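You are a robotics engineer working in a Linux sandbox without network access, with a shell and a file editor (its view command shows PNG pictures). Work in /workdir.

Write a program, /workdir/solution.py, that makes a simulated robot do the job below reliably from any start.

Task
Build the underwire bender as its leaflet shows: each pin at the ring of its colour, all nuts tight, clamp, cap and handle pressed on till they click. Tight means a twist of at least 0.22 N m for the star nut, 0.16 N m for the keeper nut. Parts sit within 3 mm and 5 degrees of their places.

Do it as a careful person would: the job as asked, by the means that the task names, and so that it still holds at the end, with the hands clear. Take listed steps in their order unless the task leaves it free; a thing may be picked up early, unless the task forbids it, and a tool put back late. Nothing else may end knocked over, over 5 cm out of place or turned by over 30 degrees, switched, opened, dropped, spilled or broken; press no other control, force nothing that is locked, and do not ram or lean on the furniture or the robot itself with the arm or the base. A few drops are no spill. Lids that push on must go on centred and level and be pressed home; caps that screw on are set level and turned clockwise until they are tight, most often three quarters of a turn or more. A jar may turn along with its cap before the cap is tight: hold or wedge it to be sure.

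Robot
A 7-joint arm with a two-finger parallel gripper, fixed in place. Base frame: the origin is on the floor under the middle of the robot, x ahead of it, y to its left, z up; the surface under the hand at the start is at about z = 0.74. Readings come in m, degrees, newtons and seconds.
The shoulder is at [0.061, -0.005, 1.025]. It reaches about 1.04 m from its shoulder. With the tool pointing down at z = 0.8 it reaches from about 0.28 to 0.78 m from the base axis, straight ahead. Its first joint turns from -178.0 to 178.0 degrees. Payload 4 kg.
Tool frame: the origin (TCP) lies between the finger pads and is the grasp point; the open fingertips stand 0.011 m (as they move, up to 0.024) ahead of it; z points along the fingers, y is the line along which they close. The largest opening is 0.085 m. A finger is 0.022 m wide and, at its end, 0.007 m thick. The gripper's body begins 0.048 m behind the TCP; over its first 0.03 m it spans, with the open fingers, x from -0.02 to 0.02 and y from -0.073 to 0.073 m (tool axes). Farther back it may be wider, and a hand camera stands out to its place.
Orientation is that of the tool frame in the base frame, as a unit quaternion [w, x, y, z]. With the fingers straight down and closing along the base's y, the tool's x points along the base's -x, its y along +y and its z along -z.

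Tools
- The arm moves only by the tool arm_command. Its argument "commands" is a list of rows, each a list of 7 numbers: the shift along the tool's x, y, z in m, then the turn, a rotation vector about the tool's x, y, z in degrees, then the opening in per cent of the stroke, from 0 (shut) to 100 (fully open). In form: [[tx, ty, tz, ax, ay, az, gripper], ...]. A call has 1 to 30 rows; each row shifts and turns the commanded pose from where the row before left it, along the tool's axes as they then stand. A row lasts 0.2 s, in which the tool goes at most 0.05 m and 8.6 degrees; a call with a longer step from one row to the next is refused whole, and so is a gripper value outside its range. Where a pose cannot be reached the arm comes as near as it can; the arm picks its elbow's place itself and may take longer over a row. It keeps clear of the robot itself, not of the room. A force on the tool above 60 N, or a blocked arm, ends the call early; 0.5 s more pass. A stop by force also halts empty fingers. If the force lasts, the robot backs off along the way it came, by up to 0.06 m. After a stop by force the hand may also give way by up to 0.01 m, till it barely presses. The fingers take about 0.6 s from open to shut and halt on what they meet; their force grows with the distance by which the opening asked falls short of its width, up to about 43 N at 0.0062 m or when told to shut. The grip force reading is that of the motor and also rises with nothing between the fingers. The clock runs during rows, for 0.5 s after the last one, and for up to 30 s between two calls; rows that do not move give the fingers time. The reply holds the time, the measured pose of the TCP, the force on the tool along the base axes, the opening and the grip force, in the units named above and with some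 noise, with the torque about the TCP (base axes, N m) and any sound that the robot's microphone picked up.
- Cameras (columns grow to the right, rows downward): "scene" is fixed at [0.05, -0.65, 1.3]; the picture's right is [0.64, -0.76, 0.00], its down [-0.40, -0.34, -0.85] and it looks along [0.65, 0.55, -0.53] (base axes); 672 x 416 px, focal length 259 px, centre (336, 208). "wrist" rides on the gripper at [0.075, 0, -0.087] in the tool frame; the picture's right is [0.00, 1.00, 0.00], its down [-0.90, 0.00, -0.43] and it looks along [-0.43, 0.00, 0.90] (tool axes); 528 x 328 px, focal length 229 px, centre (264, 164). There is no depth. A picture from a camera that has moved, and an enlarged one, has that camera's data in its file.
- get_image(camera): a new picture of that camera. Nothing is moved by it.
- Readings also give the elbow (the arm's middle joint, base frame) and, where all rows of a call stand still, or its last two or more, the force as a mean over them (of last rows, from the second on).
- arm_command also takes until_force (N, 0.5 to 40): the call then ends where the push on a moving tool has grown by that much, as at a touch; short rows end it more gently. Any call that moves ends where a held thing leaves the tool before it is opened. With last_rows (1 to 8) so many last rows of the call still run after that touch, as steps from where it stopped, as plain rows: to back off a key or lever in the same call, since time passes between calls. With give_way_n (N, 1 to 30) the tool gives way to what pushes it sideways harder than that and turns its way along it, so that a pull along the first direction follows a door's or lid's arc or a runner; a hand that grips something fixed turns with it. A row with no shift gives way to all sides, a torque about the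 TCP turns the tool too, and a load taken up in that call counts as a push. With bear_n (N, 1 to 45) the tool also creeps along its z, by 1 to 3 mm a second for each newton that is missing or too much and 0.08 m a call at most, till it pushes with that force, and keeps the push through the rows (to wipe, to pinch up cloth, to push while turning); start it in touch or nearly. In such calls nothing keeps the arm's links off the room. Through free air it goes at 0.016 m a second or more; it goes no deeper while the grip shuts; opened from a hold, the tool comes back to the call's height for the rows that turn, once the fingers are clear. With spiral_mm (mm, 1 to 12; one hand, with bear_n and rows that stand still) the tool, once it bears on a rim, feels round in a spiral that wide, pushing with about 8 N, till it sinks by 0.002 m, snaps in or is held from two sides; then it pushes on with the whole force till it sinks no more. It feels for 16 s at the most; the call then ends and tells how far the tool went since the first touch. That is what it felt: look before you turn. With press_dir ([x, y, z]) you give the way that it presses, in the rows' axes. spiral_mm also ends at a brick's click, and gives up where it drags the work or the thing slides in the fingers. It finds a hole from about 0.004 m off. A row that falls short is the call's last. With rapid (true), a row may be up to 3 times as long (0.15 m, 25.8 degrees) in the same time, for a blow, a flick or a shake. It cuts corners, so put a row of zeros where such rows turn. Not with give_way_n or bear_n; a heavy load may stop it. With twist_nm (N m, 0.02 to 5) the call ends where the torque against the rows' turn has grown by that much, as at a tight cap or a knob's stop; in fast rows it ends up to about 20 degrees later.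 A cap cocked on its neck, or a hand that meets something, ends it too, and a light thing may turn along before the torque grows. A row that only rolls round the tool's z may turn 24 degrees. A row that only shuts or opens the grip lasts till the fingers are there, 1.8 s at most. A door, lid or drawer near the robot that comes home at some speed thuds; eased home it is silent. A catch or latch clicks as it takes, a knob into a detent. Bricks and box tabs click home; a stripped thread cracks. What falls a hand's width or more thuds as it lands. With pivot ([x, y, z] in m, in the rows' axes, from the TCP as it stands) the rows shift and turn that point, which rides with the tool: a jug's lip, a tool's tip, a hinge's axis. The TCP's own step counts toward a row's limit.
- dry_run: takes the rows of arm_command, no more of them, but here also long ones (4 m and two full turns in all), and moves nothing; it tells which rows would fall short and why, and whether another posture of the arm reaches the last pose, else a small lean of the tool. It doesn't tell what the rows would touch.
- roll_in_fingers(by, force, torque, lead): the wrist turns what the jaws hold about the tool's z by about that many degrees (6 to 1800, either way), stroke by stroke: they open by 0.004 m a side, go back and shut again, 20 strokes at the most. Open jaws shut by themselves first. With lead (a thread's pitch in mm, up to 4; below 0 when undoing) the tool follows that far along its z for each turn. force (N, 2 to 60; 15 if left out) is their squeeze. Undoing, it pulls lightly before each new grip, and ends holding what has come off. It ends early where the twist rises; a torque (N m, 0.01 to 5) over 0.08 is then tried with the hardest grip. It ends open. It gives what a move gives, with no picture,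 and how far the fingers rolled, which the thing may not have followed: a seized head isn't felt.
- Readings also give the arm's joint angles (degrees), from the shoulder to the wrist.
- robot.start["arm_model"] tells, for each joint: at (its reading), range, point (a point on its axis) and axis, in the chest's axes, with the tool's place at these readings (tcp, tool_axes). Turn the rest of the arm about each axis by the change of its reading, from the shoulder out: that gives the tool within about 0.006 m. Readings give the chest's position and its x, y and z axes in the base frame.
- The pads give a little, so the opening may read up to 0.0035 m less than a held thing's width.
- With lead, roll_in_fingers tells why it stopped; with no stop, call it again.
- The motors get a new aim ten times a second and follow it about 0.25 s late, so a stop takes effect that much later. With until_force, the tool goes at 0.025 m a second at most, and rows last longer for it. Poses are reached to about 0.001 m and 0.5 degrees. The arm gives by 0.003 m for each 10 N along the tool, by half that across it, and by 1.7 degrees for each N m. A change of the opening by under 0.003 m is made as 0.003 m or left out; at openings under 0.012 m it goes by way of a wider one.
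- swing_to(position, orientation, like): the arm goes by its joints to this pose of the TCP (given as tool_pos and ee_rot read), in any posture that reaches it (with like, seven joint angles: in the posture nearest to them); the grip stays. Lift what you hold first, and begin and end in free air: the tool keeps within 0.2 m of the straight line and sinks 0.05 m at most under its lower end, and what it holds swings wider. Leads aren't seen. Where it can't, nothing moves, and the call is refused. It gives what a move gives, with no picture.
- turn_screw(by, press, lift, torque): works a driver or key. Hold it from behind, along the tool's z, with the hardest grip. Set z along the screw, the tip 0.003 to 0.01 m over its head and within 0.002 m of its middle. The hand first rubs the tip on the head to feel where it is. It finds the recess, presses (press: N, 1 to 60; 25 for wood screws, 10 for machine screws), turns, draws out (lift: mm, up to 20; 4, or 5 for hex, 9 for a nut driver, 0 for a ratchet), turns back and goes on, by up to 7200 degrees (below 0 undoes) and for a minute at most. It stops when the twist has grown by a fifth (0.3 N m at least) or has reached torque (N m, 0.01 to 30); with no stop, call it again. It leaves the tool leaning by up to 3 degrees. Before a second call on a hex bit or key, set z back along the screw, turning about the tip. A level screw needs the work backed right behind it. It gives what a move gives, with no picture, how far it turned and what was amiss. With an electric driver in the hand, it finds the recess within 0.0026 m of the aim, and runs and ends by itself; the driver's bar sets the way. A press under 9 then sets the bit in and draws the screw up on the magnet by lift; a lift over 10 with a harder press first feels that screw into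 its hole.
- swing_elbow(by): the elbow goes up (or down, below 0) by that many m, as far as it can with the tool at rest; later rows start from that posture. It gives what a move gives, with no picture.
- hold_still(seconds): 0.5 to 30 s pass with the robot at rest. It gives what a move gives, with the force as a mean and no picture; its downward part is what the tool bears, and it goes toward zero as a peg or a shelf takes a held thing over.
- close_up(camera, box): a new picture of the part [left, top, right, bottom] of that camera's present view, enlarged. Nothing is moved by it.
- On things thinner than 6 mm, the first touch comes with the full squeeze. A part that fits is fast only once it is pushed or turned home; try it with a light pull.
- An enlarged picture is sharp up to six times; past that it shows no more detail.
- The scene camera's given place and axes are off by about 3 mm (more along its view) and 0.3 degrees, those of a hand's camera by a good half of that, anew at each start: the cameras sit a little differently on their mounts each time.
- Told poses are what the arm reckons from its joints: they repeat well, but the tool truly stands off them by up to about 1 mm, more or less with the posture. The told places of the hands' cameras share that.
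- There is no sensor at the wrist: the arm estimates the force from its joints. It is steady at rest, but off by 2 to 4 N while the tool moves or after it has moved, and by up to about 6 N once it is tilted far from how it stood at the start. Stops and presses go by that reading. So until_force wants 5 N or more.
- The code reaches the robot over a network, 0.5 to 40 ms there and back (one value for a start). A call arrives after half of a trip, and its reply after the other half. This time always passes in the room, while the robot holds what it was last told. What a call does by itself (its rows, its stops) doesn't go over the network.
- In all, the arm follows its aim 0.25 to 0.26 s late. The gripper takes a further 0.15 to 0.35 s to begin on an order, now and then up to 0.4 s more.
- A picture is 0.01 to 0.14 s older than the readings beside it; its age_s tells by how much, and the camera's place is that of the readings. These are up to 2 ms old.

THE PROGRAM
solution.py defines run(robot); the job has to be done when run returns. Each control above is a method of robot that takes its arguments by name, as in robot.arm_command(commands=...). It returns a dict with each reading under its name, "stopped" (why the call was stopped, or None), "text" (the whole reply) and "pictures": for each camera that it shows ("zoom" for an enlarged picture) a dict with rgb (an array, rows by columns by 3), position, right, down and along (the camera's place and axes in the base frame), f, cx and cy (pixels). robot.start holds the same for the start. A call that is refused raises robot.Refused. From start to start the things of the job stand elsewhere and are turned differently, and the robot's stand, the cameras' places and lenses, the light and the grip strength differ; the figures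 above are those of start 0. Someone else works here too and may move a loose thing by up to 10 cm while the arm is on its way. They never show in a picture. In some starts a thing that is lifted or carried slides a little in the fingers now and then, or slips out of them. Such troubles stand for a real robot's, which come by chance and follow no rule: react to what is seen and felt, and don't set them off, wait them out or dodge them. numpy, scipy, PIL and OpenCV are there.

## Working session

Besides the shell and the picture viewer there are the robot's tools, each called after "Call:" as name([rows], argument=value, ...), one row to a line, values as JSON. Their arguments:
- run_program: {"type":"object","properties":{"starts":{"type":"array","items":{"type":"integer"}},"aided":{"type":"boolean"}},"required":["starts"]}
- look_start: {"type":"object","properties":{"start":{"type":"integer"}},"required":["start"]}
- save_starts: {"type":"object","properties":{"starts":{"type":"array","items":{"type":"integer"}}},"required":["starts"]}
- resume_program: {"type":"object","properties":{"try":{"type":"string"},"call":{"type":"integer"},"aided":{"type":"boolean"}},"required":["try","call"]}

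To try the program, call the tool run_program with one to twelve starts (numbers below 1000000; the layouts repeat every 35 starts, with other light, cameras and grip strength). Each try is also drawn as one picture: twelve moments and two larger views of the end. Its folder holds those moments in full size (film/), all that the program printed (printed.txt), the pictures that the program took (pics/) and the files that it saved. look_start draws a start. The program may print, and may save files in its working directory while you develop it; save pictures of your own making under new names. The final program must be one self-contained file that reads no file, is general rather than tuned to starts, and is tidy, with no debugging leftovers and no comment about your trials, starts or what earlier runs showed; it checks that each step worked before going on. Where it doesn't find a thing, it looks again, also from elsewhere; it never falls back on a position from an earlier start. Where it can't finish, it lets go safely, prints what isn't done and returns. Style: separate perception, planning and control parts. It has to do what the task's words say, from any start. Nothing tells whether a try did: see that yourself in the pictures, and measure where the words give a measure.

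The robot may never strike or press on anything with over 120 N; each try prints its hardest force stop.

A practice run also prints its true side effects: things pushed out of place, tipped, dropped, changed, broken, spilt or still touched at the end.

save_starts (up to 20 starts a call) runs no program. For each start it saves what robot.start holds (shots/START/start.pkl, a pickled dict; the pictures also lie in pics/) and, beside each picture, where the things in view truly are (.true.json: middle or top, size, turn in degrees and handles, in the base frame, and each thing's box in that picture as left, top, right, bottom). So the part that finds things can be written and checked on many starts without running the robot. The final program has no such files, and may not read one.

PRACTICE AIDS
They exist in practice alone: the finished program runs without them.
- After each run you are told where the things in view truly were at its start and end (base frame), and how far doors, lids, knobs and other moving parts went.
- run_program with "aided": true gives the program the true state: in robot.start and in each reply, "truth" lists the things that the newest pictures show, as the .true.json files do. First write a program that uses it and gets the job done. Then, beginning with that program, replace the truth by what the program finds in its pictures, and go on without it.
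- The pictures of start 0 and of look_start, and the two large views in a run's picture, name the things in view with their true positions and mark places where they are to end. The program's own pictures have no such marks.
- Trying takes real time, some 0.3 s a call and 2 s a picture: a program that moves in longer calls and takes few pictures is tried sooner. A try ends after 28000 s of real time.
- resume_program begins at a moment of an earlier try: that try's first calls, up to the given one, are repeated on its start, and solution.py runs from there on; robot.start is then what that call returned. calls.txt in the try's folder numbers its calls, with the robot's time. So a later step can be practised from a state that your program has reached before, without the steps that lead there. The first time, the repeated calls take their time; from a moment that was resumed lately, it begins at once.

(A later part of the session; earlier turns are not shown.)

```bash
cd /workdir && ls && wc -l src/*.py && cat src/a_head.py src/b_kit.py
```

```text
build.py
dev.py
exp
lay.py
lg
mont.py
pics
runs
shots
solution.py
src
src_old1
start0
v
  236 src/a_head.py
  195 src/b_kit.py
  296 src/c_vision.py
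  317 src/d_scene.py
   67 src/e_plan.py
  294 src/f_grasp.py
  159 src/g_control.py
  416 src/h_job.py
 1980 total
"""Builds the underwire bender from its kit, in the order of its leaflet.

Sections: geometry, models of the kit, perception, planning, control, the job.
Lengths are in metres (the kit's drawings in millimetres), angles in degrees.
"""
import itertools
from dataclasses import dataclass, field
from functools import cached_property

import cv2
import numpy as np
from scipy import ndimage
from scipy.spatial import cKDTree
from scipy.spatial.transform import Rotation

MM = 1e-3
UP = np.array([0.0, 0.0, 1.0])


class Trouble(Exception):
    """A step did not work; it may be tried again."""


# ======================================================================== geometry

def turn(axis, degrees):
    """Rotation matrix about a unit axis, given as a vector or as 'x', 'y' or 'z'."""
    if isinstance(axis, str):
        axis = np.eye(3)["xyz".index(axis)]
    return cv2.Rodrigues(np.radians(degrees) * np.asarray(axis, float))[0]


def frame(position=(0.0, 0.0, 0.0), rotation=None):
    pose = np.eye(4)
    pose[:3, 3] = position
    if rotation is not None:
        pose[:3, :3] = rotation
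    return pose


def flat(x, y, z, yaw=0.0):
    return frame((x, y, z), turn("z", yaw))


def inverse(pose):
    return frame(-pose[:3, :3].T @ pose[:3, 3], pose[:3, :3].T)


def carry(pose, points):
    return np.asarray(points) @ pose[:3, :3].T + pose[:3, 3]


def shifted(pose, shift):
    return frame(pose[:3, 3] + shift, pose[:3, :3])


def nudged(pose, step, pivot):
    """The pose shifted by step[:3] and turned by the vector step[3:] (radians) about a point."""
    rotation = cv2.Rodrigues(np.asarray(step[3:], float))[0]
    return frame(pivot + rotation @ (pose[:3, 3] - pivot) + step[:3], rotation @ pose[:3, :3])


def yaw_of(pose):
    return np.degrees(np.arctan2(pose[1, 0], pose[0, 0]))


def lean_of(pose):
    return np.degrees(np.arccos(np.clip(pose[2, 2], -1.0, 1.0)))


def wrapped(degrees):
    return (degrees + 180.0) % 360.0 - 180.0


def heading(vector):
    return np.degrees(np.arctan2(vector[1], vector[0]))


def unit(vectors):
    return vectors / (np.linalg.norm(vectors, axis=-1, keepdims=True) + 1e-12)


def gap_between(a, b):
    """Distance and angle between two poses."""
    angle = Rotation.from_matrix(a[:3, :3].T @ b[:3, :3]).magnitude()
    return np.linalg.norm(a[:3, 3] - b[:3, 3]), np.degrees(angle)


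def arc(x, y, radius, start=0.0, end=360.0, count=48):
    angles = np.radians(np.linspace(start, end, count + 1))
    return np.stack([x + radius * np.cos(angles), y + radius * np.sin(angles)], 1)


def rounded_hull(centres, radius):
    points = np.vstack([arc(x, y, radius) for x, y in centres]).astype(np.float32)
    hull = cv2.convexHull(points)[:, 0].astype(float)
    return np.vstack([hull, hull[:1]])


def along(line, z, step):
    """Evenly spaced points and tangents on a level polyline."""
    lengths = np.linalg.norm(np.diff(line, axis=0), axis=1)
    run = np.concatenate([[0.0], np.cumsum(lengths)])
    count = max(int(run[-1] / step), 12)
    at = (np.arange(count) + 0.5) * run[-1] / count
    piece = np.searchsorted(run, at) - 1
    tangents = unit(np.diff(line, axis=0))[piece]
    points = line[piece] + tangents * (at - run[piece])[:, None]
    return np.column_stack([points, np.full(count, z)]), np.column_stack([tangents, np.zeros(count)])


class Turned:
    """A solid of revolution about an upright axis; profiles are (radius, height) in mm, bottom up."""

    def __init__(self, outer, bore=None, at=(0.0, 0.0), rims=None):
        self.outer = np.array(outer, float) * MM
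        self.bore = None if bore is None else np.array(bore, float) * MM
        self.at = np.array(at, float) * MM
        self.rims = np.array(list(outer) + list(bore or []) if rims is None else rims, float) * MM
        reach = self.outer[:, 0].max()
        self.box = np.array([[*(self.at - reach), self.outer[0, 1]], [*(self.at + reach), self.outer[-1, 1]]])

    def contains(self, points, skin):
        radius = np.hypot(points[..., 0] - self.at[0], points[..., 1] - self.at[1])
        z = points[..., 2]
        inside = (z > self.outer[0, 1] + skin) & (z < self.outer[-1, 1] - skin)
        inside &= radius < np.interp(z, self.outer[:, 1], self.outer[:, 0]) - skin
        if self.bore is not None:
            inside &= radius > np.interp(z, self.bore[:, 1], self.bore[:, 0], left=-1.0, right=-1.0) + skin
        return inside

    def edges(self, eye, step):
        found = [along(arc(*self.at, radius), z, step) for radius, z in self.rims]
        toward = eye[:2] - self.at
        bearing = np.arctan2(toward[1], toward[0])
        for (r0, z0), (r1, z1) in zip(self.outer[:-1], self.outer[1:]):
            if z1 - z0 < 2.0 * MM:
                continue
            slope = (r1 - r0) / (z1 - z0)
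            cosine = (r0 + slope * (eye[2] - z0)) / (np.linalg.norm(toward) + 1e-9)
            if abs(cosine) > 0.95:
                continue
            count = max(int((z1 - z0) / step), 1)
            z = z0 + (np.arange(count) + 0.5) / count * (z1 - z0)
            for side in (-1.0, 1.0):
                angle = bearing + side * np.arccos(cosine)
                out = np.array([np.cos(angle), np.sin(angle)])
                points = np.column_stack([self.at + np.outer(r0 + slope * (z - z0), out), z])
                found.append((points, np.tile(unit(np.append(slope * out, 1.0)), (count, 1))))
        return found


class Slab:
    """A flat solid: a closed outline with holes (closed lines) between two heights, in mm."""
    GRAIN = 0.1 * MM

    def __init__(self, outline, low, high, holes=(), marks=()):
        self.lines = [np.array(line, float) * MM for line in (outline, *holes)]
        self.marks = [np.array(line, float) * MM for line in marks]
        self.low, self.high = low * MM, high * MM
        self.box = np.array([[*self.lines[0].min(0), self.low], [*self.lines[0].max(0), self.high]])
        self.corner = self.box[0, :2] - 2 * self.GRAIN

    @cached_property
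    def depth(self):
        size = np.ceil((self.box[1, :2] - self.corner) / self.GRAIN).astype(int) + 3
        mask = np.zeros(size[::-1], np.uint8)
        for index, line in enumerate(self.lines):
            cv2.fillPoly(mask, [np.round((line - self.corner) / self.GRAIN).astype(np.int32)], int(index == 0))
        return (cv2.distanceTransform(mask, cv2.DIST_L2, 3) - 1.0) * self.GRAIN

    def contains(self, points, skin):
        cell = np.round((points[..., :2] - self.corner) / self.GRAIN).astype(int)
        depth = self.depth[np.clip(cell[..., 1], 0, self.depth.shape[0] - 1),
                           np.clip(cell[..., 0], 0, self.depth.shape[1] - 1)]
        return (depth > skin) & (points[..., 2] > self.low + skin) & (points[..., 2] < self.high - skin)

    def edges(self, eye, step):
        found = [along(line, z, step) for line in self.lines for z in (self.low, self.high)]
        return found + [along(line, self.high, step) for line in self.marks]


class Shape:
    """A rigid thing made of solids, in its own frame (z up, origin under its axis)."""

    def __init__(self, *solids):
        self.solids = solids
        corners = np.vstack([solid.box for solid in solids])
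        self.box = np.array([corners.min(0), corners.max(0)])
        self.middle = self.box.mean(0)
        self.size = self.box[1] - self.box[0]
        self.is_round = all(isinstance(solid, Turned) for solid in solids)

    @cached_property
    def surface(self):
        """Points on the surface: 2 mm apart, or more on large solids."""
        found = []
        for solid in self.solids:
            step = max(2.0 * MM, np.ptp(solid.box, axis=0).max() / 80.0)
            axes = [np.linspace(low + 0.2 * MM, high - 0.2 * MM, int((high - low) / step) + 2) for low, high in solid.box.T]
            grid = np.stack(np.meshgrid(*axes, indexing="ij"), -1)
            inside = solid.contains(grid, 0.0)
            found.append(grid[inside & ~ndimage.binary_erosion(inside)])
        return np.vstack(found)

    @cached_property
    def spots(self):
        """A few hundred points scattered over the bulkiest solid, which bears the thing's colour."""
        bulk = max(self.solids, key=lambda solid: np.ptp(solid.box, axis=0).prod())
        return np.random.default_rng(0).permutation(self.surface[bulk.contains(self.surface, 0.0)])[:300]

    def contains(self, points, skin):
        return np.any([solid.contains(points, skin) for solid in self.solids], axis=0)

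    def blocks(self, points, eye, skin=0.12 * MM):
        """Which of the points this shape hides from the eye."""
        hidden = np.zeros(len(points), bool)
        rays = eye - points
        rays = np.where(np.abs(rays) < 1e-9, 1e-9, rays)
        for solid in self.solids:
            ends = (solid.box[:, None] - points) / rays
            near, far = np.maximum(ends.min(0).max(1), 0.0), np.minimum(ends.max(0).min(1), 1.0)
            crossing = np.flatnonzero((near < far) & ~hidden)
            if len(crossing):
                share = near[crossing, None] + np.outer((far - near)[crossing], np.linspace(0.0, 1.0, 40) ** 1.5)
                probes = points[crossing, None] + share[..., None] * rays[crossing, None]
                hidden[crossing] = solid.contains(probes, skin).any(1)
        return hidden

    def edges(self, eye, step):
        """Points and tangents of the edges and outlines that show from the eye."""
        found = [piece for solid in self.solids for piece in solid.edges(eye, step)]
        points, tangents = np.vstack([p for p, _ in found]), np.vstack([t for _, t in found])
        shown = ~self.blocks(points, eye)
        return points[shown], tangents[shown]


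# ======================================================================== the kit and the hand

def closed(*pieces):
    line = np.vstack(pieces)
    return np.vstack([line, line[:1]])


def rectangle(x0, x1, y0, y1):
    return closed([(x1, y1), (x0, y1), (x0, y0), (x1, y0)])


def block(x0, x1, y0, y1, z0, z1):
    return Slab(rectangle(x0, x1, y0, y1), z0, z1)


def peg(radius, low, high, at=(0.0, 0.0)):
    return Turned([(radius, low), (radius, high - 1.5), (radius - 1.0, high)], at=at,
                  rims=[(radius, low), (radius - 1.0, high)])


# The base plate's frame: origin on its top at the centre post, x toward the lock hole, y toward the leaflet.
PLATE_THICKNESS = 16.0 * MM
STOP_HOLES = [(78.0 * np.cos(a), 78.0 * np.sin(a)) for a in np.radians([45.0, 70.0, 95.0, 120.0, 145.0])]
LOCK_HOLE = (97.0, 0.0)
STUDS = [(-124.0, -39.0), (-74.0, -39.0), (-99.0, -65.0)]
ROLLER_PEG, HANDLE_PEG, CLAMP_PEG = (63.0, 0.0), (131.0, 0.0), (-6.0, -36.0)
RING_RADIUS = 11.0
SQUARE_HOLE = rectangle(-6.8, 6.8, -6.8, 6.8)
KEEPER_HOLES = [(25.0, 0.0), (-25.0, 0.0), (0.0, -26.0)]

PLATE = Shape(
    Slab(rounded_hull([(104, 88), (-134, 88), (-134, -76), (104, -76)], 8.0), -16.0, 0.0,
         marks=[arc(*hole, 3.9) for hole in (*STOP_HOLES, LOCK_HOLE)] + [arc(*LOCK_HOLE, RING_RADIUS)]),
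    Turned([(7.7, 0.0), (7.7, 8.0)], at=(72.3, 0.0)),
    Turned([(9.7, 0.0), (9.7, 18.0)]), block(-6.5, 6.5, -6.5, 6.5, 18.0, 36.6), peg(5.0, 36.6, 50.0),
    *[Turned([(8.0, 0.0), (8.0, 17.0)], at=stud) for stud in STUDS],
    *[peg(4.0, 17.0, top, stud) for stud, top in zip(STUDS, (47.0, 47.0, 41.0))])

ROLLER = Shape(Turned([(12.0, 0.0), (12.0, 13.4), (11.4, 14.0)], [(4.3, 0.0), (4.3, 13.2), (5.1, 14.0)]))
STOP_PIN = Shape(Turned([(3.5, 0.0), (3.5, 11.0)]), Turned([(8.0, 11.0), (8.0, 33.5), (6.8, 35.0)]))
SHAPES = {
    "base plate": PLATE,
    "thrust washer": Shape(Turned([(19.0, 0.0), (19.0, 7.4), (18.4, 8.0)], [(10.3, 0.0), (10.3, 7.2), (11.1, 8.0)])),
    "bending arm": Shape(
        Slab(closed(arc(0.0, 0.0, 19.0, 43.2, 316.8), arc(131.5, 0.0, 13.0, -90.0, 90.0, 12)), 0.0, 9.0,
             [arc(0.0, 0.0, 10.3), arc(*LOCK_HOLE, 4.2)]),
        peg(4.0, 9.0, 33.5, ROLLER_PEG), peg(5.0, 9.0, 31.0, HANDLE_PEG)),
    "black lock pin": Shape(Turned([(4.0, 0.0), (4.0, 30.0)]), Turned([(8.0, 30.0), (8.0, 51.8), (6.8, 53.0)])),
    "wire former": Shape(
        Slab(closed(arc(0.0, 0.0, 50.0, -122.0, 122.0, 64)), 0.0, 10.0, [SQUARE_HOLE]),
        Slab(arc(0.0, 0.0, 16.0), 10.0, 22.0, [SQUARE_HOLE]), peg(3.0, 10.0, 21.0, CLAMP_PEG)),
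    "star nut": Shape(Turned([(11.0, 0.0), (11.0, 7.0)], [(5.3, 0.0), (5.3, 7.0)]),
                      Turned([(16.3, 7.0), (16.3, 18.0)], [(5.3, 7.0), (5.3, 18.0)])),
    "bending roller": ROLLER,
    "wire clamp": Shape(Turned([(9.0, 0.0), (9.0, 14.4), (7.5, 16.0)])),
    "arm handle": Shape(Turned([(11.0, 0.0), (11.0, 21.0), (12.6, 35.0), (12.8, 48.0), (10.8, 57.7), (4.8, 62.0)],
                               rims=[(11.0, 0.0), (11.0, 21.0), (4.8, 62.0)])),
    "roller cap": Shape(Turned([(8.0, 0.0), (8.0, 11.5), (6.5, 13.0)])),
    "guide roller": ROLLER,
    "keeper plate": Shape(Slab(rounded_hull(KEEPER_HOLES, 10.0), 0.0, 8.0, [arc(*hole, 4.3) for hole in KEEPER_HOLES])),
    "keeper nut": Shape(Turned([(7.7, 0.0), (7.7, 6.0)], [(4.3, 0.0), (4.3, 6.0)]),
                        Turned([(11.5, 6.0), (11.5, 18.0)], [(4.3, 6.0), (4.3, 18.0)])),
    "red stop pin": STOP_PIN,
    "green stop pin": STOP_PIN,
    "pin rack": Shape(Slab(rectangle(-18.0, 18.0, -65.0, 65.0), 0.0, 34.0, marks=[arc(0.0, y, 3.9) for y in (-44, 0, 44)])),
    "leaflet": Shape(block(-210.0, 210.0, 0.0, 300.0, -7.0, 0.0)),
}
LEAFLET_LEAN = 30.0
RACK_HOLE_FLOOR = 23.0 * MM

# Colours against that of the bench: lightness, how far it may vary, redness, yellowness.
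TINTS = {
    "leaflet": (1.0, 0.4, -0.017, -0.047), "pin rack": (0.76, 0.15, 0.067, 0.118),
    "bending arm": (0.82, 0.15, 0.053, 0.34), "wire former": (0.88, 0.14, -0.022, -0.057),
    "keeper plate": (0.73, 0.15, 0.124, -0.25), "star nut": (0.72, 0.14, -0.118, -0.345),
    "thrust washer": (0.72, 0.16, 0.079, 0.3), "roller cap": (0.75, 0.14, -0.265, -0.18),
    "red stop pin": (0.68, 0.14, 0.42, 0.16), "green stop pin": (0.68, 0.14, -0.235, -0.01),
    "arm handle": (0.66, 0.14, 0.112, 0.12), "wire clamp": (0.72, 0.16, 0.079, 0.3),
    "black lock pin": (0.54, 0.12, -0.015, -0.045), "bending roller": (0.61, 0.11, -0.026, -0.063),
    "guide roller": (1.1, 0.18, -0.015, -0.046), "keeper nut": (0.92, 0.25, -0.02, -0.056),
}
TAPE_TINT = (0.9, 0.15, 0.051, 0.29)
REVERSIBLE = ("thrust washer", "bending roller", "guide roller", "keeper plate")
STOP_PINS = ("red stop pin", "green stop pin")
LOOK_ALIKES = ("bending roller", "guide roller", "keeper nut")


@dataclass(frozen=True)
class Pinch:
    """Two opposite faces of a part; lengths in mm."""
    point: tuple            # midway between them
    width: float
    depth: float            # how far the fingertips pass that point while the part stands upright
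    across: tuple = None    # the line of closing; None on a round body
    cost: float = 0.0


PINCHES = {
    "thrust washer": [Pinch((0, 0, 4), 38.0, 2.5)],
    "bending arm": [Pinch((56, 0, 4.5), 26.0, 3.0, (0, 1, 0)), Pinch((*ROLLER_PEG, 20), 8.0, 9.5, cost=12.0)],
    "black lock pin": [Pinch((0, 0, 42), 16.0, 8.0)],
    "wire former": [Pinch((0, 0, 16), 32.0, 4.5)],
    "star nut": [Pinch((0, 0, 12), 33.0, 5.5)],
    "bending roller": [Pinch((0, 0, 7), 24.0, 5.0)],
    "wire clamp": [Pinch((0, 0, 8), 18.0, 4.5)],
    "arm handle": [Pinch((0, 0, 39), 25.5, 13.0), Pinch((0, 0, 31), 62.0, 0.0, (0, 0, 1), cost=15.0)],
    "roller cap": [Pinch((0, 0, 6.5), 16.0, 3.5)],
    "guide roller": [Pinch((0, 0, 7), 24.0, 5.0)],
    "keeper plate": [Pinch((0, -13, 4), 46.0, 2.5, (0, 1, 0)),
                     *[Pinch((side * 12.0, -12.5, 4), 56.0, 2.5, (side * 0.721, 0.693, 0), cost=6.0) for side in (-1, 1)]],
    "keeper nut": [Pinch((0, 0, 12), 23.5, 6.0)],
    "red stop pin": [Pinch((0, 0, 25), 16.0, 9.0)],
    "green stop pin": [Pinch((0, 0, 25), 16.0, 9.0)],
}


@dataclass(frozen=True)
class Step:
    """One part put in its place; lengths in mm."""
    name: str
    seat: tuple             # where the part's origin goes, in the frame of its carrier
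    entry: float            # how far above the seat it first meets its peg or hole
    fit: str = "loose"      # or "press" or "screw"
    carrier: str = None     # the part that bears the seat; None for the base plate
    through: str = None     # a part whose hole it passes on its way to the seat
    twist: float = 0.0      # N m, the least that counts as tight
    lead: float = 0.0       # of the thread


STEPS = [
    Step("thrust washer", (0, 0, 0), 50),
    Step("bending arm", (0, 0, 8), 42),
    Step("black lock pin", (*LOCK_HOLE, -13), 30, through="bending arm"),
    Step("wire former", (0, 0, 18), 32),
    Step("star nut", (0, 0, 40), 10, "screw", twist=0.22, lead=1.5),
    Step("bending roller", (*ROLLER_PEG, 9), 24.5, carrier="bending arm"),
    Step("wire clamp", (*CLAMP_PEG, 10), 11, "press", "wire former"),
    Step("arm handle", (*HANDLE_PEG, 9), 22, "press", "bending arm"),
    Step("roller cap", (*ROLLER_PEG, 23), 10.5, "press", "bending arm"),
    *[Step("guide roller", (*stud, 17), entry) for stud, entry in zip(STUDS, (30, 30, 24))],
    Step("keeper plate", (-99, -39, 31), 16),
    *[Step("keeper nut", (*stud, 39), 8, "screw", twist=0.16, lead=1.25) for stud in STUDS[:2]],
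    *[Step(name, (0, 0, -11), 11) for name in STOP_PINS],       # measured from the ring of the pin's colour
]


@dataclass(eq=False)
class Part:
    name: str
    pose: np.ndarray = None         # None while it is held or lost
    seated: bool = False
    last_seen: np.ndarray = None    # where to begin a search for it

    @property
    def shape(self):
        return SHAPES[self.name]

    @property
    def is_round(self):
        return self.shape.is_round

    @property
    def middle(self):
        return carry(self.pose, self.shape.middle)

    @property
    def points(self):
        return carry(self.pose, self.shape.surface)


BENCH_HEIGHT = 0.74
STROKE = 0.085
PAD_HALF_WIDTH = 0.011
CAMERA_TILT = 25.48
MOUNT = frame((0.075, 0.0, -0.087), turn("z", 90.0) @ turn("x", -CAMERA_TILT))


def fingertip(opening):
    """How far the fingertips stand ahead of the TCP; their linkage swings on an arc."""
    return np.sqrt(0.0575 ** 2 - (opening / 2.0 - 0.0057) ** 2) - 0.033


def finger_boxes(opening):
    """Pads, their carriers and their links as (x0, x1, y0, y1, z0, z1) in mm, in the tool frame."""
    half, tip = opening / 2.0 / MM, fingertip(opening) / MM
    one = [(-11.0, 11.0, half, half + 7.0, tip - 38.0, tip), (-8.0, 8.0, half + 6.0, half + 13.5, tip - 45.0, tip - 5.0),
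           (-20.0, 20.0, half, half + 17.0, tip - 50.0, tip - 37.0), (-20.0, 20.0, half, half + 33.0, -48.0, tip - 43.0)]
    return one + [(x0, x1, -y1, -y0, z0, z1) for x0, x1, y0, y1, z0, z1 in one]


BODY_BOXES = [(-20.0, 20.0, -73.0, 73.0, -80.0, -48.0), (-42.0, 42.0, -42.0, 42.0, -320.0, -72.0),
              (42.0, 100.0, -26.0, 26.0, -122.0, -72.0), (42.0, 92.0, -50.0, 50.0, -168.0, -122.0),
              (-62.0, -42.0, -22.0, 22.0, -118.0, -70.0)]
```

```bash
cd /workdir && cat src/c_vision.py
```

```text
# ======================================================================== perception

class View:
    """A picture with the pose of its camera (x right, y down, z along the view)."""

    def __init__(self, picture, tool, mount, opening):
        axes = np.column_stack([picture["right"], picture["down"], picture["along"]])
        self.tool = frame(tool[:3, 3], Rotation.from_matrix(axes).as_matrix() @ MOUNT[:3, :3].T)
        self.pose, self.opening = self.tool @ mount, opening
        self.f, self.centre = picture["f"], np.array([picture["cx"], picture["cy"]]) - 0.5
        self.rgb = np.asarray(picture["rgb"], np.float32)
        self.size = np.array(self.rgb.shape[1::-1])
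        self.smooth = cv2.GaussianBlur(self.rgb, (0, 0), 0.7)
        self.screens = [(Shape(*[block(*box) for box in finger_boxes(opening) + BODY_BOXES[:1]]), self.tool)]

    @property
    def eye(self):
        return self.pose[:3, 3]

    def project(self, points, pose=None):
        local = carry(inverse(self.pose if pose is None else pose), points)
        return self.centre + self.f * local[..., :2] / np.maximum(local[..., 2:], 1e-3)

    def rays(self, pixels):
        pixels = np.asarray(pixels, float)
        local = np.concatenate([(pixels - self.centre) / self.f, np.ones_like(pixels[..., :1])], -1)
        return local @ self.pose[:3, :3].T

    def on_level(self, pixels, z):
        rays = self.rays(pixels)
        return self.eye + rays * ((z - self.eye[2]) / rays[..., 2:])

    def pixel_size(self, point):
        return max((point - self.eye) @ self.pose[:3, 2], 0.02) / self.f

    def shows(self, points, border=3.0):
        """Which points lie in the picture and are not behind a known screen such as a finger."""
        pixels = self.project(points)
        shown = ((pixels > border) & (pixels < self.size - 1 - border)).all(-1)
        for shape, pose in self.screens:
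            back = inverse(pose)
            shown[shown] = ~shape.blocks(carry(back, points[shown]), carry(back, self.eye))
        return shown

    @cached_property
    def clear(self):
        """1 where the picture shows the room, 0 where it shows the hand."""
        mask = np.ones(self.size[::-1], np.float32)
        for box in finger_boxes(self.opening) + BODY_BOXES[:1]:
            corners = np.array(list(itertools.product(box[:2], box[2:4], box[4:]))) * MM
            pixels = np.clip(self.project(carry(self.tool, corners)), -8000, 8000).astype(np.int32)
            cv2.fillConvexPoly(mask, cv2.convexHull(pixels), 0.0)
        mask[[0, -1]] = mask[:, [0, -1]] = 0.0
        return cv2.erode(mask, np.ones((7, 7), np.uint8))

    @cached_property
    def trust(self):
        """How much each pixel tells about the bench: most where it looks straight down."""
        rows, columns = np.indices(self.clear.shape, np.float32)
        steepness = -unit(self.rays(np.dstack([columns, rows])))[..., 2]
        return (self.clear * np.clip(steepness - 0.55, 0.0, 1.0) ** 2).astype(np.float32)


def grain_of(tone):
    """Edge direction at each pixel as cosine and sine of twice its angle, scaled by its clearness."""
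    gx = cv2.Sobel(tone, cv2.CV_32F, 1, 0, scale=0.125)
    gy = cv2.Sobel(tone, cv2.CV_32F, 0, 1, scale=0.125)
    total = np.ones((1, 3), np.float32)
    xx, yy, xy = (cv2.transform(product, total) for product in (gx * gx, gy * gy, gx * gy))
    return np.dstack([xx - yy, 2.0 * xy]) / (xx + yy + 0.15)[..., None]


def sample(image, pixels):
    """Interpolated values of an image at an array of pixel positions."""
    pixels = np.asarray(pixels, np.float32)
    count, width = pixels.size // 2, 1024
    grid = np.zeros(((count // width + 1) * width, 2), np.float32)
    grid[:count] = pixels.reshape(-1, 2)
    values = cv2.remap(image, grid.reshape(-1, width, 2), None, cv2.INTER_LINEAR, borderMode=cv2.BORDER_REPLICATE)
    return values.reshape(len(grid), -1)[:count].reshape(pixels.shape[:-1] + image.shape[2:])


def visible_edges(view, shape, pose, spacing=4.0):
    """Edge points and tangents of a shape, in its own frame, that a view shows."""
    step = spacing * view.pixel_size(carry(pose, shape.middle))
    points, tangents = shape.edges(carry(inverse(pose), view.eye), step)
    shown = view.shows(carry(pose, points))
    return points[shown], tangents[shown]


def image_normals(view, points, tangents):
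    pixels = view.project(points)
    ahead = unit(view.project(points + 0.1 * MM * tangents) - pixels)
    return pixels, np.stack([-ahead[..., 1], ahead[..., 0]], -1)


def edge_peaks(view, pixels, normals, reach):
    """Offsets (px) and strengths (0 to 1) of the picture's edges along each normal."""
    offsets = np.arange(-np.ceil(reach) - 2.0, np.ceil(reach) + 2.5)
    sideways = np.stack([normals[:, 1], -normals[:, 0]], 1)
    line = pixels[:, None] + offsets[None, :, None] * normals[:, None]
    colours = sum(sample(view.smooth, line + side * sideways[:, None]) for side in (-1.5, 0.0, 1.5)) / 3.0
    slope = np.linalg.norm(colours[:, 2:] - colours[:, :-2], axis=2) / 2.0
    before, here, after = slope[:, :-2], slope[:, 1:-1], slope[:, 2:]
    peak = (here >= before) & (here > after)
    fine = np.where(peak, 0.5 * (before - after) / np.minimum(before - 2.0 * here + after, -1e-6), 0.0)
    return offsets[2:-2] + fine, peak * here ** 2 / (here ** 2 + 0.09 * (colours[:, 2:-2].mean(2) + 8.0))


def pull_of_edges(offsets, strengths, moved, width):
    """For each sample: how far the nearby edges pull it, and how much that counts."""
    apart = offsets - moved[:, None]
    weights = strengths * np.exp(-0.5 * (apart / width) ** 2)
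    total = weights.sum(1)
    return (weights * apart).sum(1) / (total + 1e-9), total / (total + 0.25)


def settle(matches, spread, offset, widths):
    """Linear fit of sample motions to edges. matches: (jacobian, offsets, strengths) per view."""
    step = np.zeros(len(spread))
    for width in widths:
        system, side = np.diag(1.0 / spread ** 2), -(offset + step) / spread ** 2
        for jacobian, offsets, strengths in matches:
            pull, weight = pull_of_edges(offsets, strengths, jacobian @ step, width)
            weighted = jacobian.T * (weight / max(width, 1.0) ** 2 / 4.0)
            system, side = system + weighted @ jacobian, side + weighted @ pull
        step = step + np.linalg.solve(system, side)
    return step


def motion_jacobian(view, points, normals, pivot):
    """Motion of each point along its image normal for a shift and a turn about the pivot."""
    local = carry(inverse(view.pose), points)
    slope = np.column_stack([normals, -(normals * local[:, :2]).sum(1) / local[:, 2]]) * (view.f / local[:, 2:])
    slope = slope @ view.pose[:3, :3].T
    return np.hstack([slope, np.cross(points - pivot, slope)])


def edge_support(views, shape, pose):
    """Share of the shape's edges that the pictures confirm."""
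    support = []
    for view in views:
        points, tangents = visible_edges(view, shape, pose)
        if len(points):
            pixels, normals = image_normals(view, carry(pose, points), tangents @ pose[:3, :3].T)
            offsets, strengths = edge_peaks(view, pixels, normals, 3.0)
            support.append((strengths * np.exp(-0.5 * (offsets / 1.2) ** 2)).max(1))
    return float(np.concatenate(support).mean()) if support else 0.0


def align(views, shape, pose, freedom, reach=6.0, pivot=None):
    """Moves a pose until the shape's edges lie on those of the pictures.

    freedom: rows of (shift, turn vector), each as long as that motion is uncertain.
    """
    freedom = np.asarray(freedom, float)
    moved = np.zeros(len(freedom))
    for width in (reach, max(reach / 2.5, 1.5), 1.2):
        centre = carry(pose, shape.middle) if pivot is None else pivot
        matches = []
        for view in views:
            points, tangents = visible_edges(view, shape, pose)
            if len(points) > 5:
                points = carry(pose, points)
                pixels, normals = image_normals(view, points, tangents @ pose[:3, :3].T)
                jacobian = motion_jacobian(view, points, normals, centre) @ freedom.T
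                matches.append((jacobian, *edge_peaks(view, pixels, normals, 2.5 * width + 1.0)))
        step = settle(matches, np.ones(len(freedom)), moved, np.geomspace(width, max(width / 2.0, 0.8), 8))
        pose, moved = nudged(pose, step @ freedom, centre), moved + step
    return pose


def freedoms(shifts=(), turns=()):
    """Rows for align: shift vectors in m and turn vectors in degrees."""
    return [[*s, 0.0, 0.0, 0.0] for s in shifts] + [[0.0, 0.0, 0.0, *np.radians(t)] for t in turns]


class Chart:
    """A level map of the bench: its frame lies on the bench top, columns run along x, rows along y."""

    def __init__(self, origin, low, high, cell):
        self.origin, self.low, self.cell = origin, np.array(low, float), cell
        self.size = tuple(int(count) for count in (np.array(high) - low) / cell)

    def cells(self, points):
        return (carry(inverse(self.origin), points)[..., :2] - self.low) / self.cell

    def points(self, cells, level=0.0):
        places = self.low + np.asarray(cells) * self.cell
        return carry(self.origin, np.concatenate([places, np.full_like(places[..., :1], level)], -1))

    def fill(self, image, points, value):
        """Paints the outline of the points into an image of the chart."""
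        cv2.fillConvexPoly(image, cv2.convexHull(np.round(self.cells(points)).astype(np.int32)), value)

    def lay(self, view, image, level):
        """An image of a view, drawn on the plane at that height over the bench."""
        plane = np.array([[self.cell, 0, self.low[0]], [0, self.cell, self.low[1]], [0, 0, level], [0, 0, 1]])
        lens = np.array([[view.f, 0, view.centre[0]], [0, view.f, view.centre[1]], [0, 0, 1]])
        homography = lens @ (inverse(view.pose) @ self.origin)[:3] @ plane
        return cv2.warpPerspective(image, homography, self.size, flags=cv2.INTER_LINEAR | cv2.WARP_INVERSE_MAP)

    def merge(self, views, layers, level, doubt):
        """Mean of layers that the views gave for that height; it fades where their trust is under the doubt."""
        total, weights = 0.0, doubt
        for view, layer in zip(views, layers):
            weight = cv2.erode(self.lay(view, view.trust, level), np.ones((3, 3), np.uint8))
            weight = weight.reshape(weight.shape + (1,) * (layer.ndim - 2))
            total, weights = total + weight * layer, weights + weight
        return total / weights

    def grain(self, views, level):
        """Edge directions that the views agree on at that height."""
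        layers = (grain_of(self.lay(view, np.sqrt(view.smooth + 8.0), level)) for view in views)
        return cv2.GaussianBlur(self.merge(views, layers, level, 0.004), (0, 0), 0.8)


def stencil(points, tangents, cell):
    """Edge points (about the origin) drawn as a filter that answers to matching edge directions."""
    half = int(np.abs(points[:, :2]).max() / cell) + 2
    image = np.zeros((2 * half + 1, 2 * half + 1, 2), np.float32)
    angle = 2.0 * np.arctan2(tangents[:, 1], tangents[:, 0])
    column, row = np.round(points[:, :2] / cell + half).astype(int).T
    np.add.at(image, (row, column), -np.column_stack([np.cos(angle), np.sin(angle)]) / len(points))
    return image


def footprint(points, cell):
    """Points (about the origin) drawn as a filter: the mean over their outline less half that around it."""
    half = int(np.abs(points[:, :2]).max() / cell) + 6
    body = np.zeros((2 * half + 1, 2 * half + 1), np.uint8)
    cv2.fillConvexPoly(body, cv2.convexHull(np.round(points[:, :2] / cell + half).astype(np.int32)), 1)
    ring = cv2.dilate(body, np.ones((9, 9), np.uint8)) - cv2.dilate(body, np.ones((3, 3), np.uint8))
    return (body / body.sum() - 0.5 * ring / ring.sum()).astype(np.float32)


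def answer(image, kernel):
    return cv2.transform(np.dstack([cv2.filter2D(image[..., k], -1, kernel[..., k], borderType=cv2.BORDER_CONSTANT)
                                    for k in range(2)]), np.ones((1, 2), np.float32))


def peaks(score, count, apart):
    """Cells (column, row) of the highest local maxima."""
    top = (score == cv2.dilate(score, np.ones((2 * apart + 1, 2 * apart + 1), np.uint8))) & (score > 0.0)
    rows, columns = np.nonzero(top)
    order = np.argsort(-score[rows, columns])[:count]
    return list(zip(columns[order], rows[order]))


def on_bench(spread, turn_spread=0.0, rise=0.0):
    """Freedoms of a thing that stays level."""
    return freedoms([(spread, 0, 0), (0, spread, 0), (0, 0, rise)], [(0, 0, turn_spread)])


def find_plate(view, bench_z):
    """The base plate's pose in a wide picture of the bench, with the share of its edges that were seen."""
    middle = view.on_level(view.size * (0.5, 0.35), bench_z)
    chart = Chart(flat(*middle[:2], bench_z), (-0.55, -0.55), (0.55, 0.55), 3.0 * MM)
    grain = cv2.GaussianBlur(chart.grain([view], PLATE_THICKNESS), (0, 0), 0.8)
    points, tangents = PLATE.edges(10.0 * UP, 1.5 * MM)
    top = np.abs(points[:, 2]) < MM
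    guesses = []
    for yaw in range(0, 360, 3):
        rotation = turn("z", yaw)
        score = answer(grain, stencil(points[top] @ rotation.T, tangents[top] @ rotation.T, chart.cell))
        guesses += [(score[row, column], column, row, yaw) for column, row in peaks(score, 2, 15)]
    fits = []
    for _, column, row, yaw in sorted(guesses, reverse=True)[:12]:
        pose = flat(*chart.points((column, row), PLATE_THICKNESS), yaw)
        pose = align([view], PLATE, pose, on_bench(6 * MM, 3.0, 4 * MM), 4.0)
        fits.append((edge_support([view], PLATE, pose), pose))
    return max(fits, key=lambda fit: fit[0], default=(0.0, None))


def calibrate(views, plate):
    """Fits the plate's pose and the camera's place on the hand to pictures from many sides."""
    mount, moved = MOUNT, np.zeros(12)
    spread = np.array([3 * MM] * 3 + [1e-9, 1e-9, 0.02] + [3 * MM] * 3 + [0.004] * 3)
    for width in (5.0, 3.0, 2.0, 1.5, 1.2, 1.2):
        matches = []
        for view in views:
            view.pose = view.tool @ mount
            points, tangents = visible_edges(view, PLATE, plate, 3.0)
            if len(points) > 20:
                points, axes = carry(plate, points), view.tool[:3, :3]
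                pixels, normals = image_normals(view, points, tangents @ plate[:3, :3].T)
                of_plate = motion_jacobian(view, points, normals, plate[:3, 3])
                of_camera = -motion_jacobian(view, points, normals, view.eye)
                matches.append((np.hstack([of_plate, of_camera[:, :3] @ axes, of_camera[:, 3:] @ axes]),
                                *edge_peaks(view, pixels, normals, 2.5 * width + 1.0)))
        step = settle(matches, spread, moved, np.geomspace(width, max(width / 1.5, 0.8), 6))
        plate, mount, moved = nudged(plate, step[:6], plate[:3, 3]), nudged(mount, step[6:], mount[:3, 3]), moved + step
    for view in views:
        view.pose = view.tool @ mount
    return plate, mount
```

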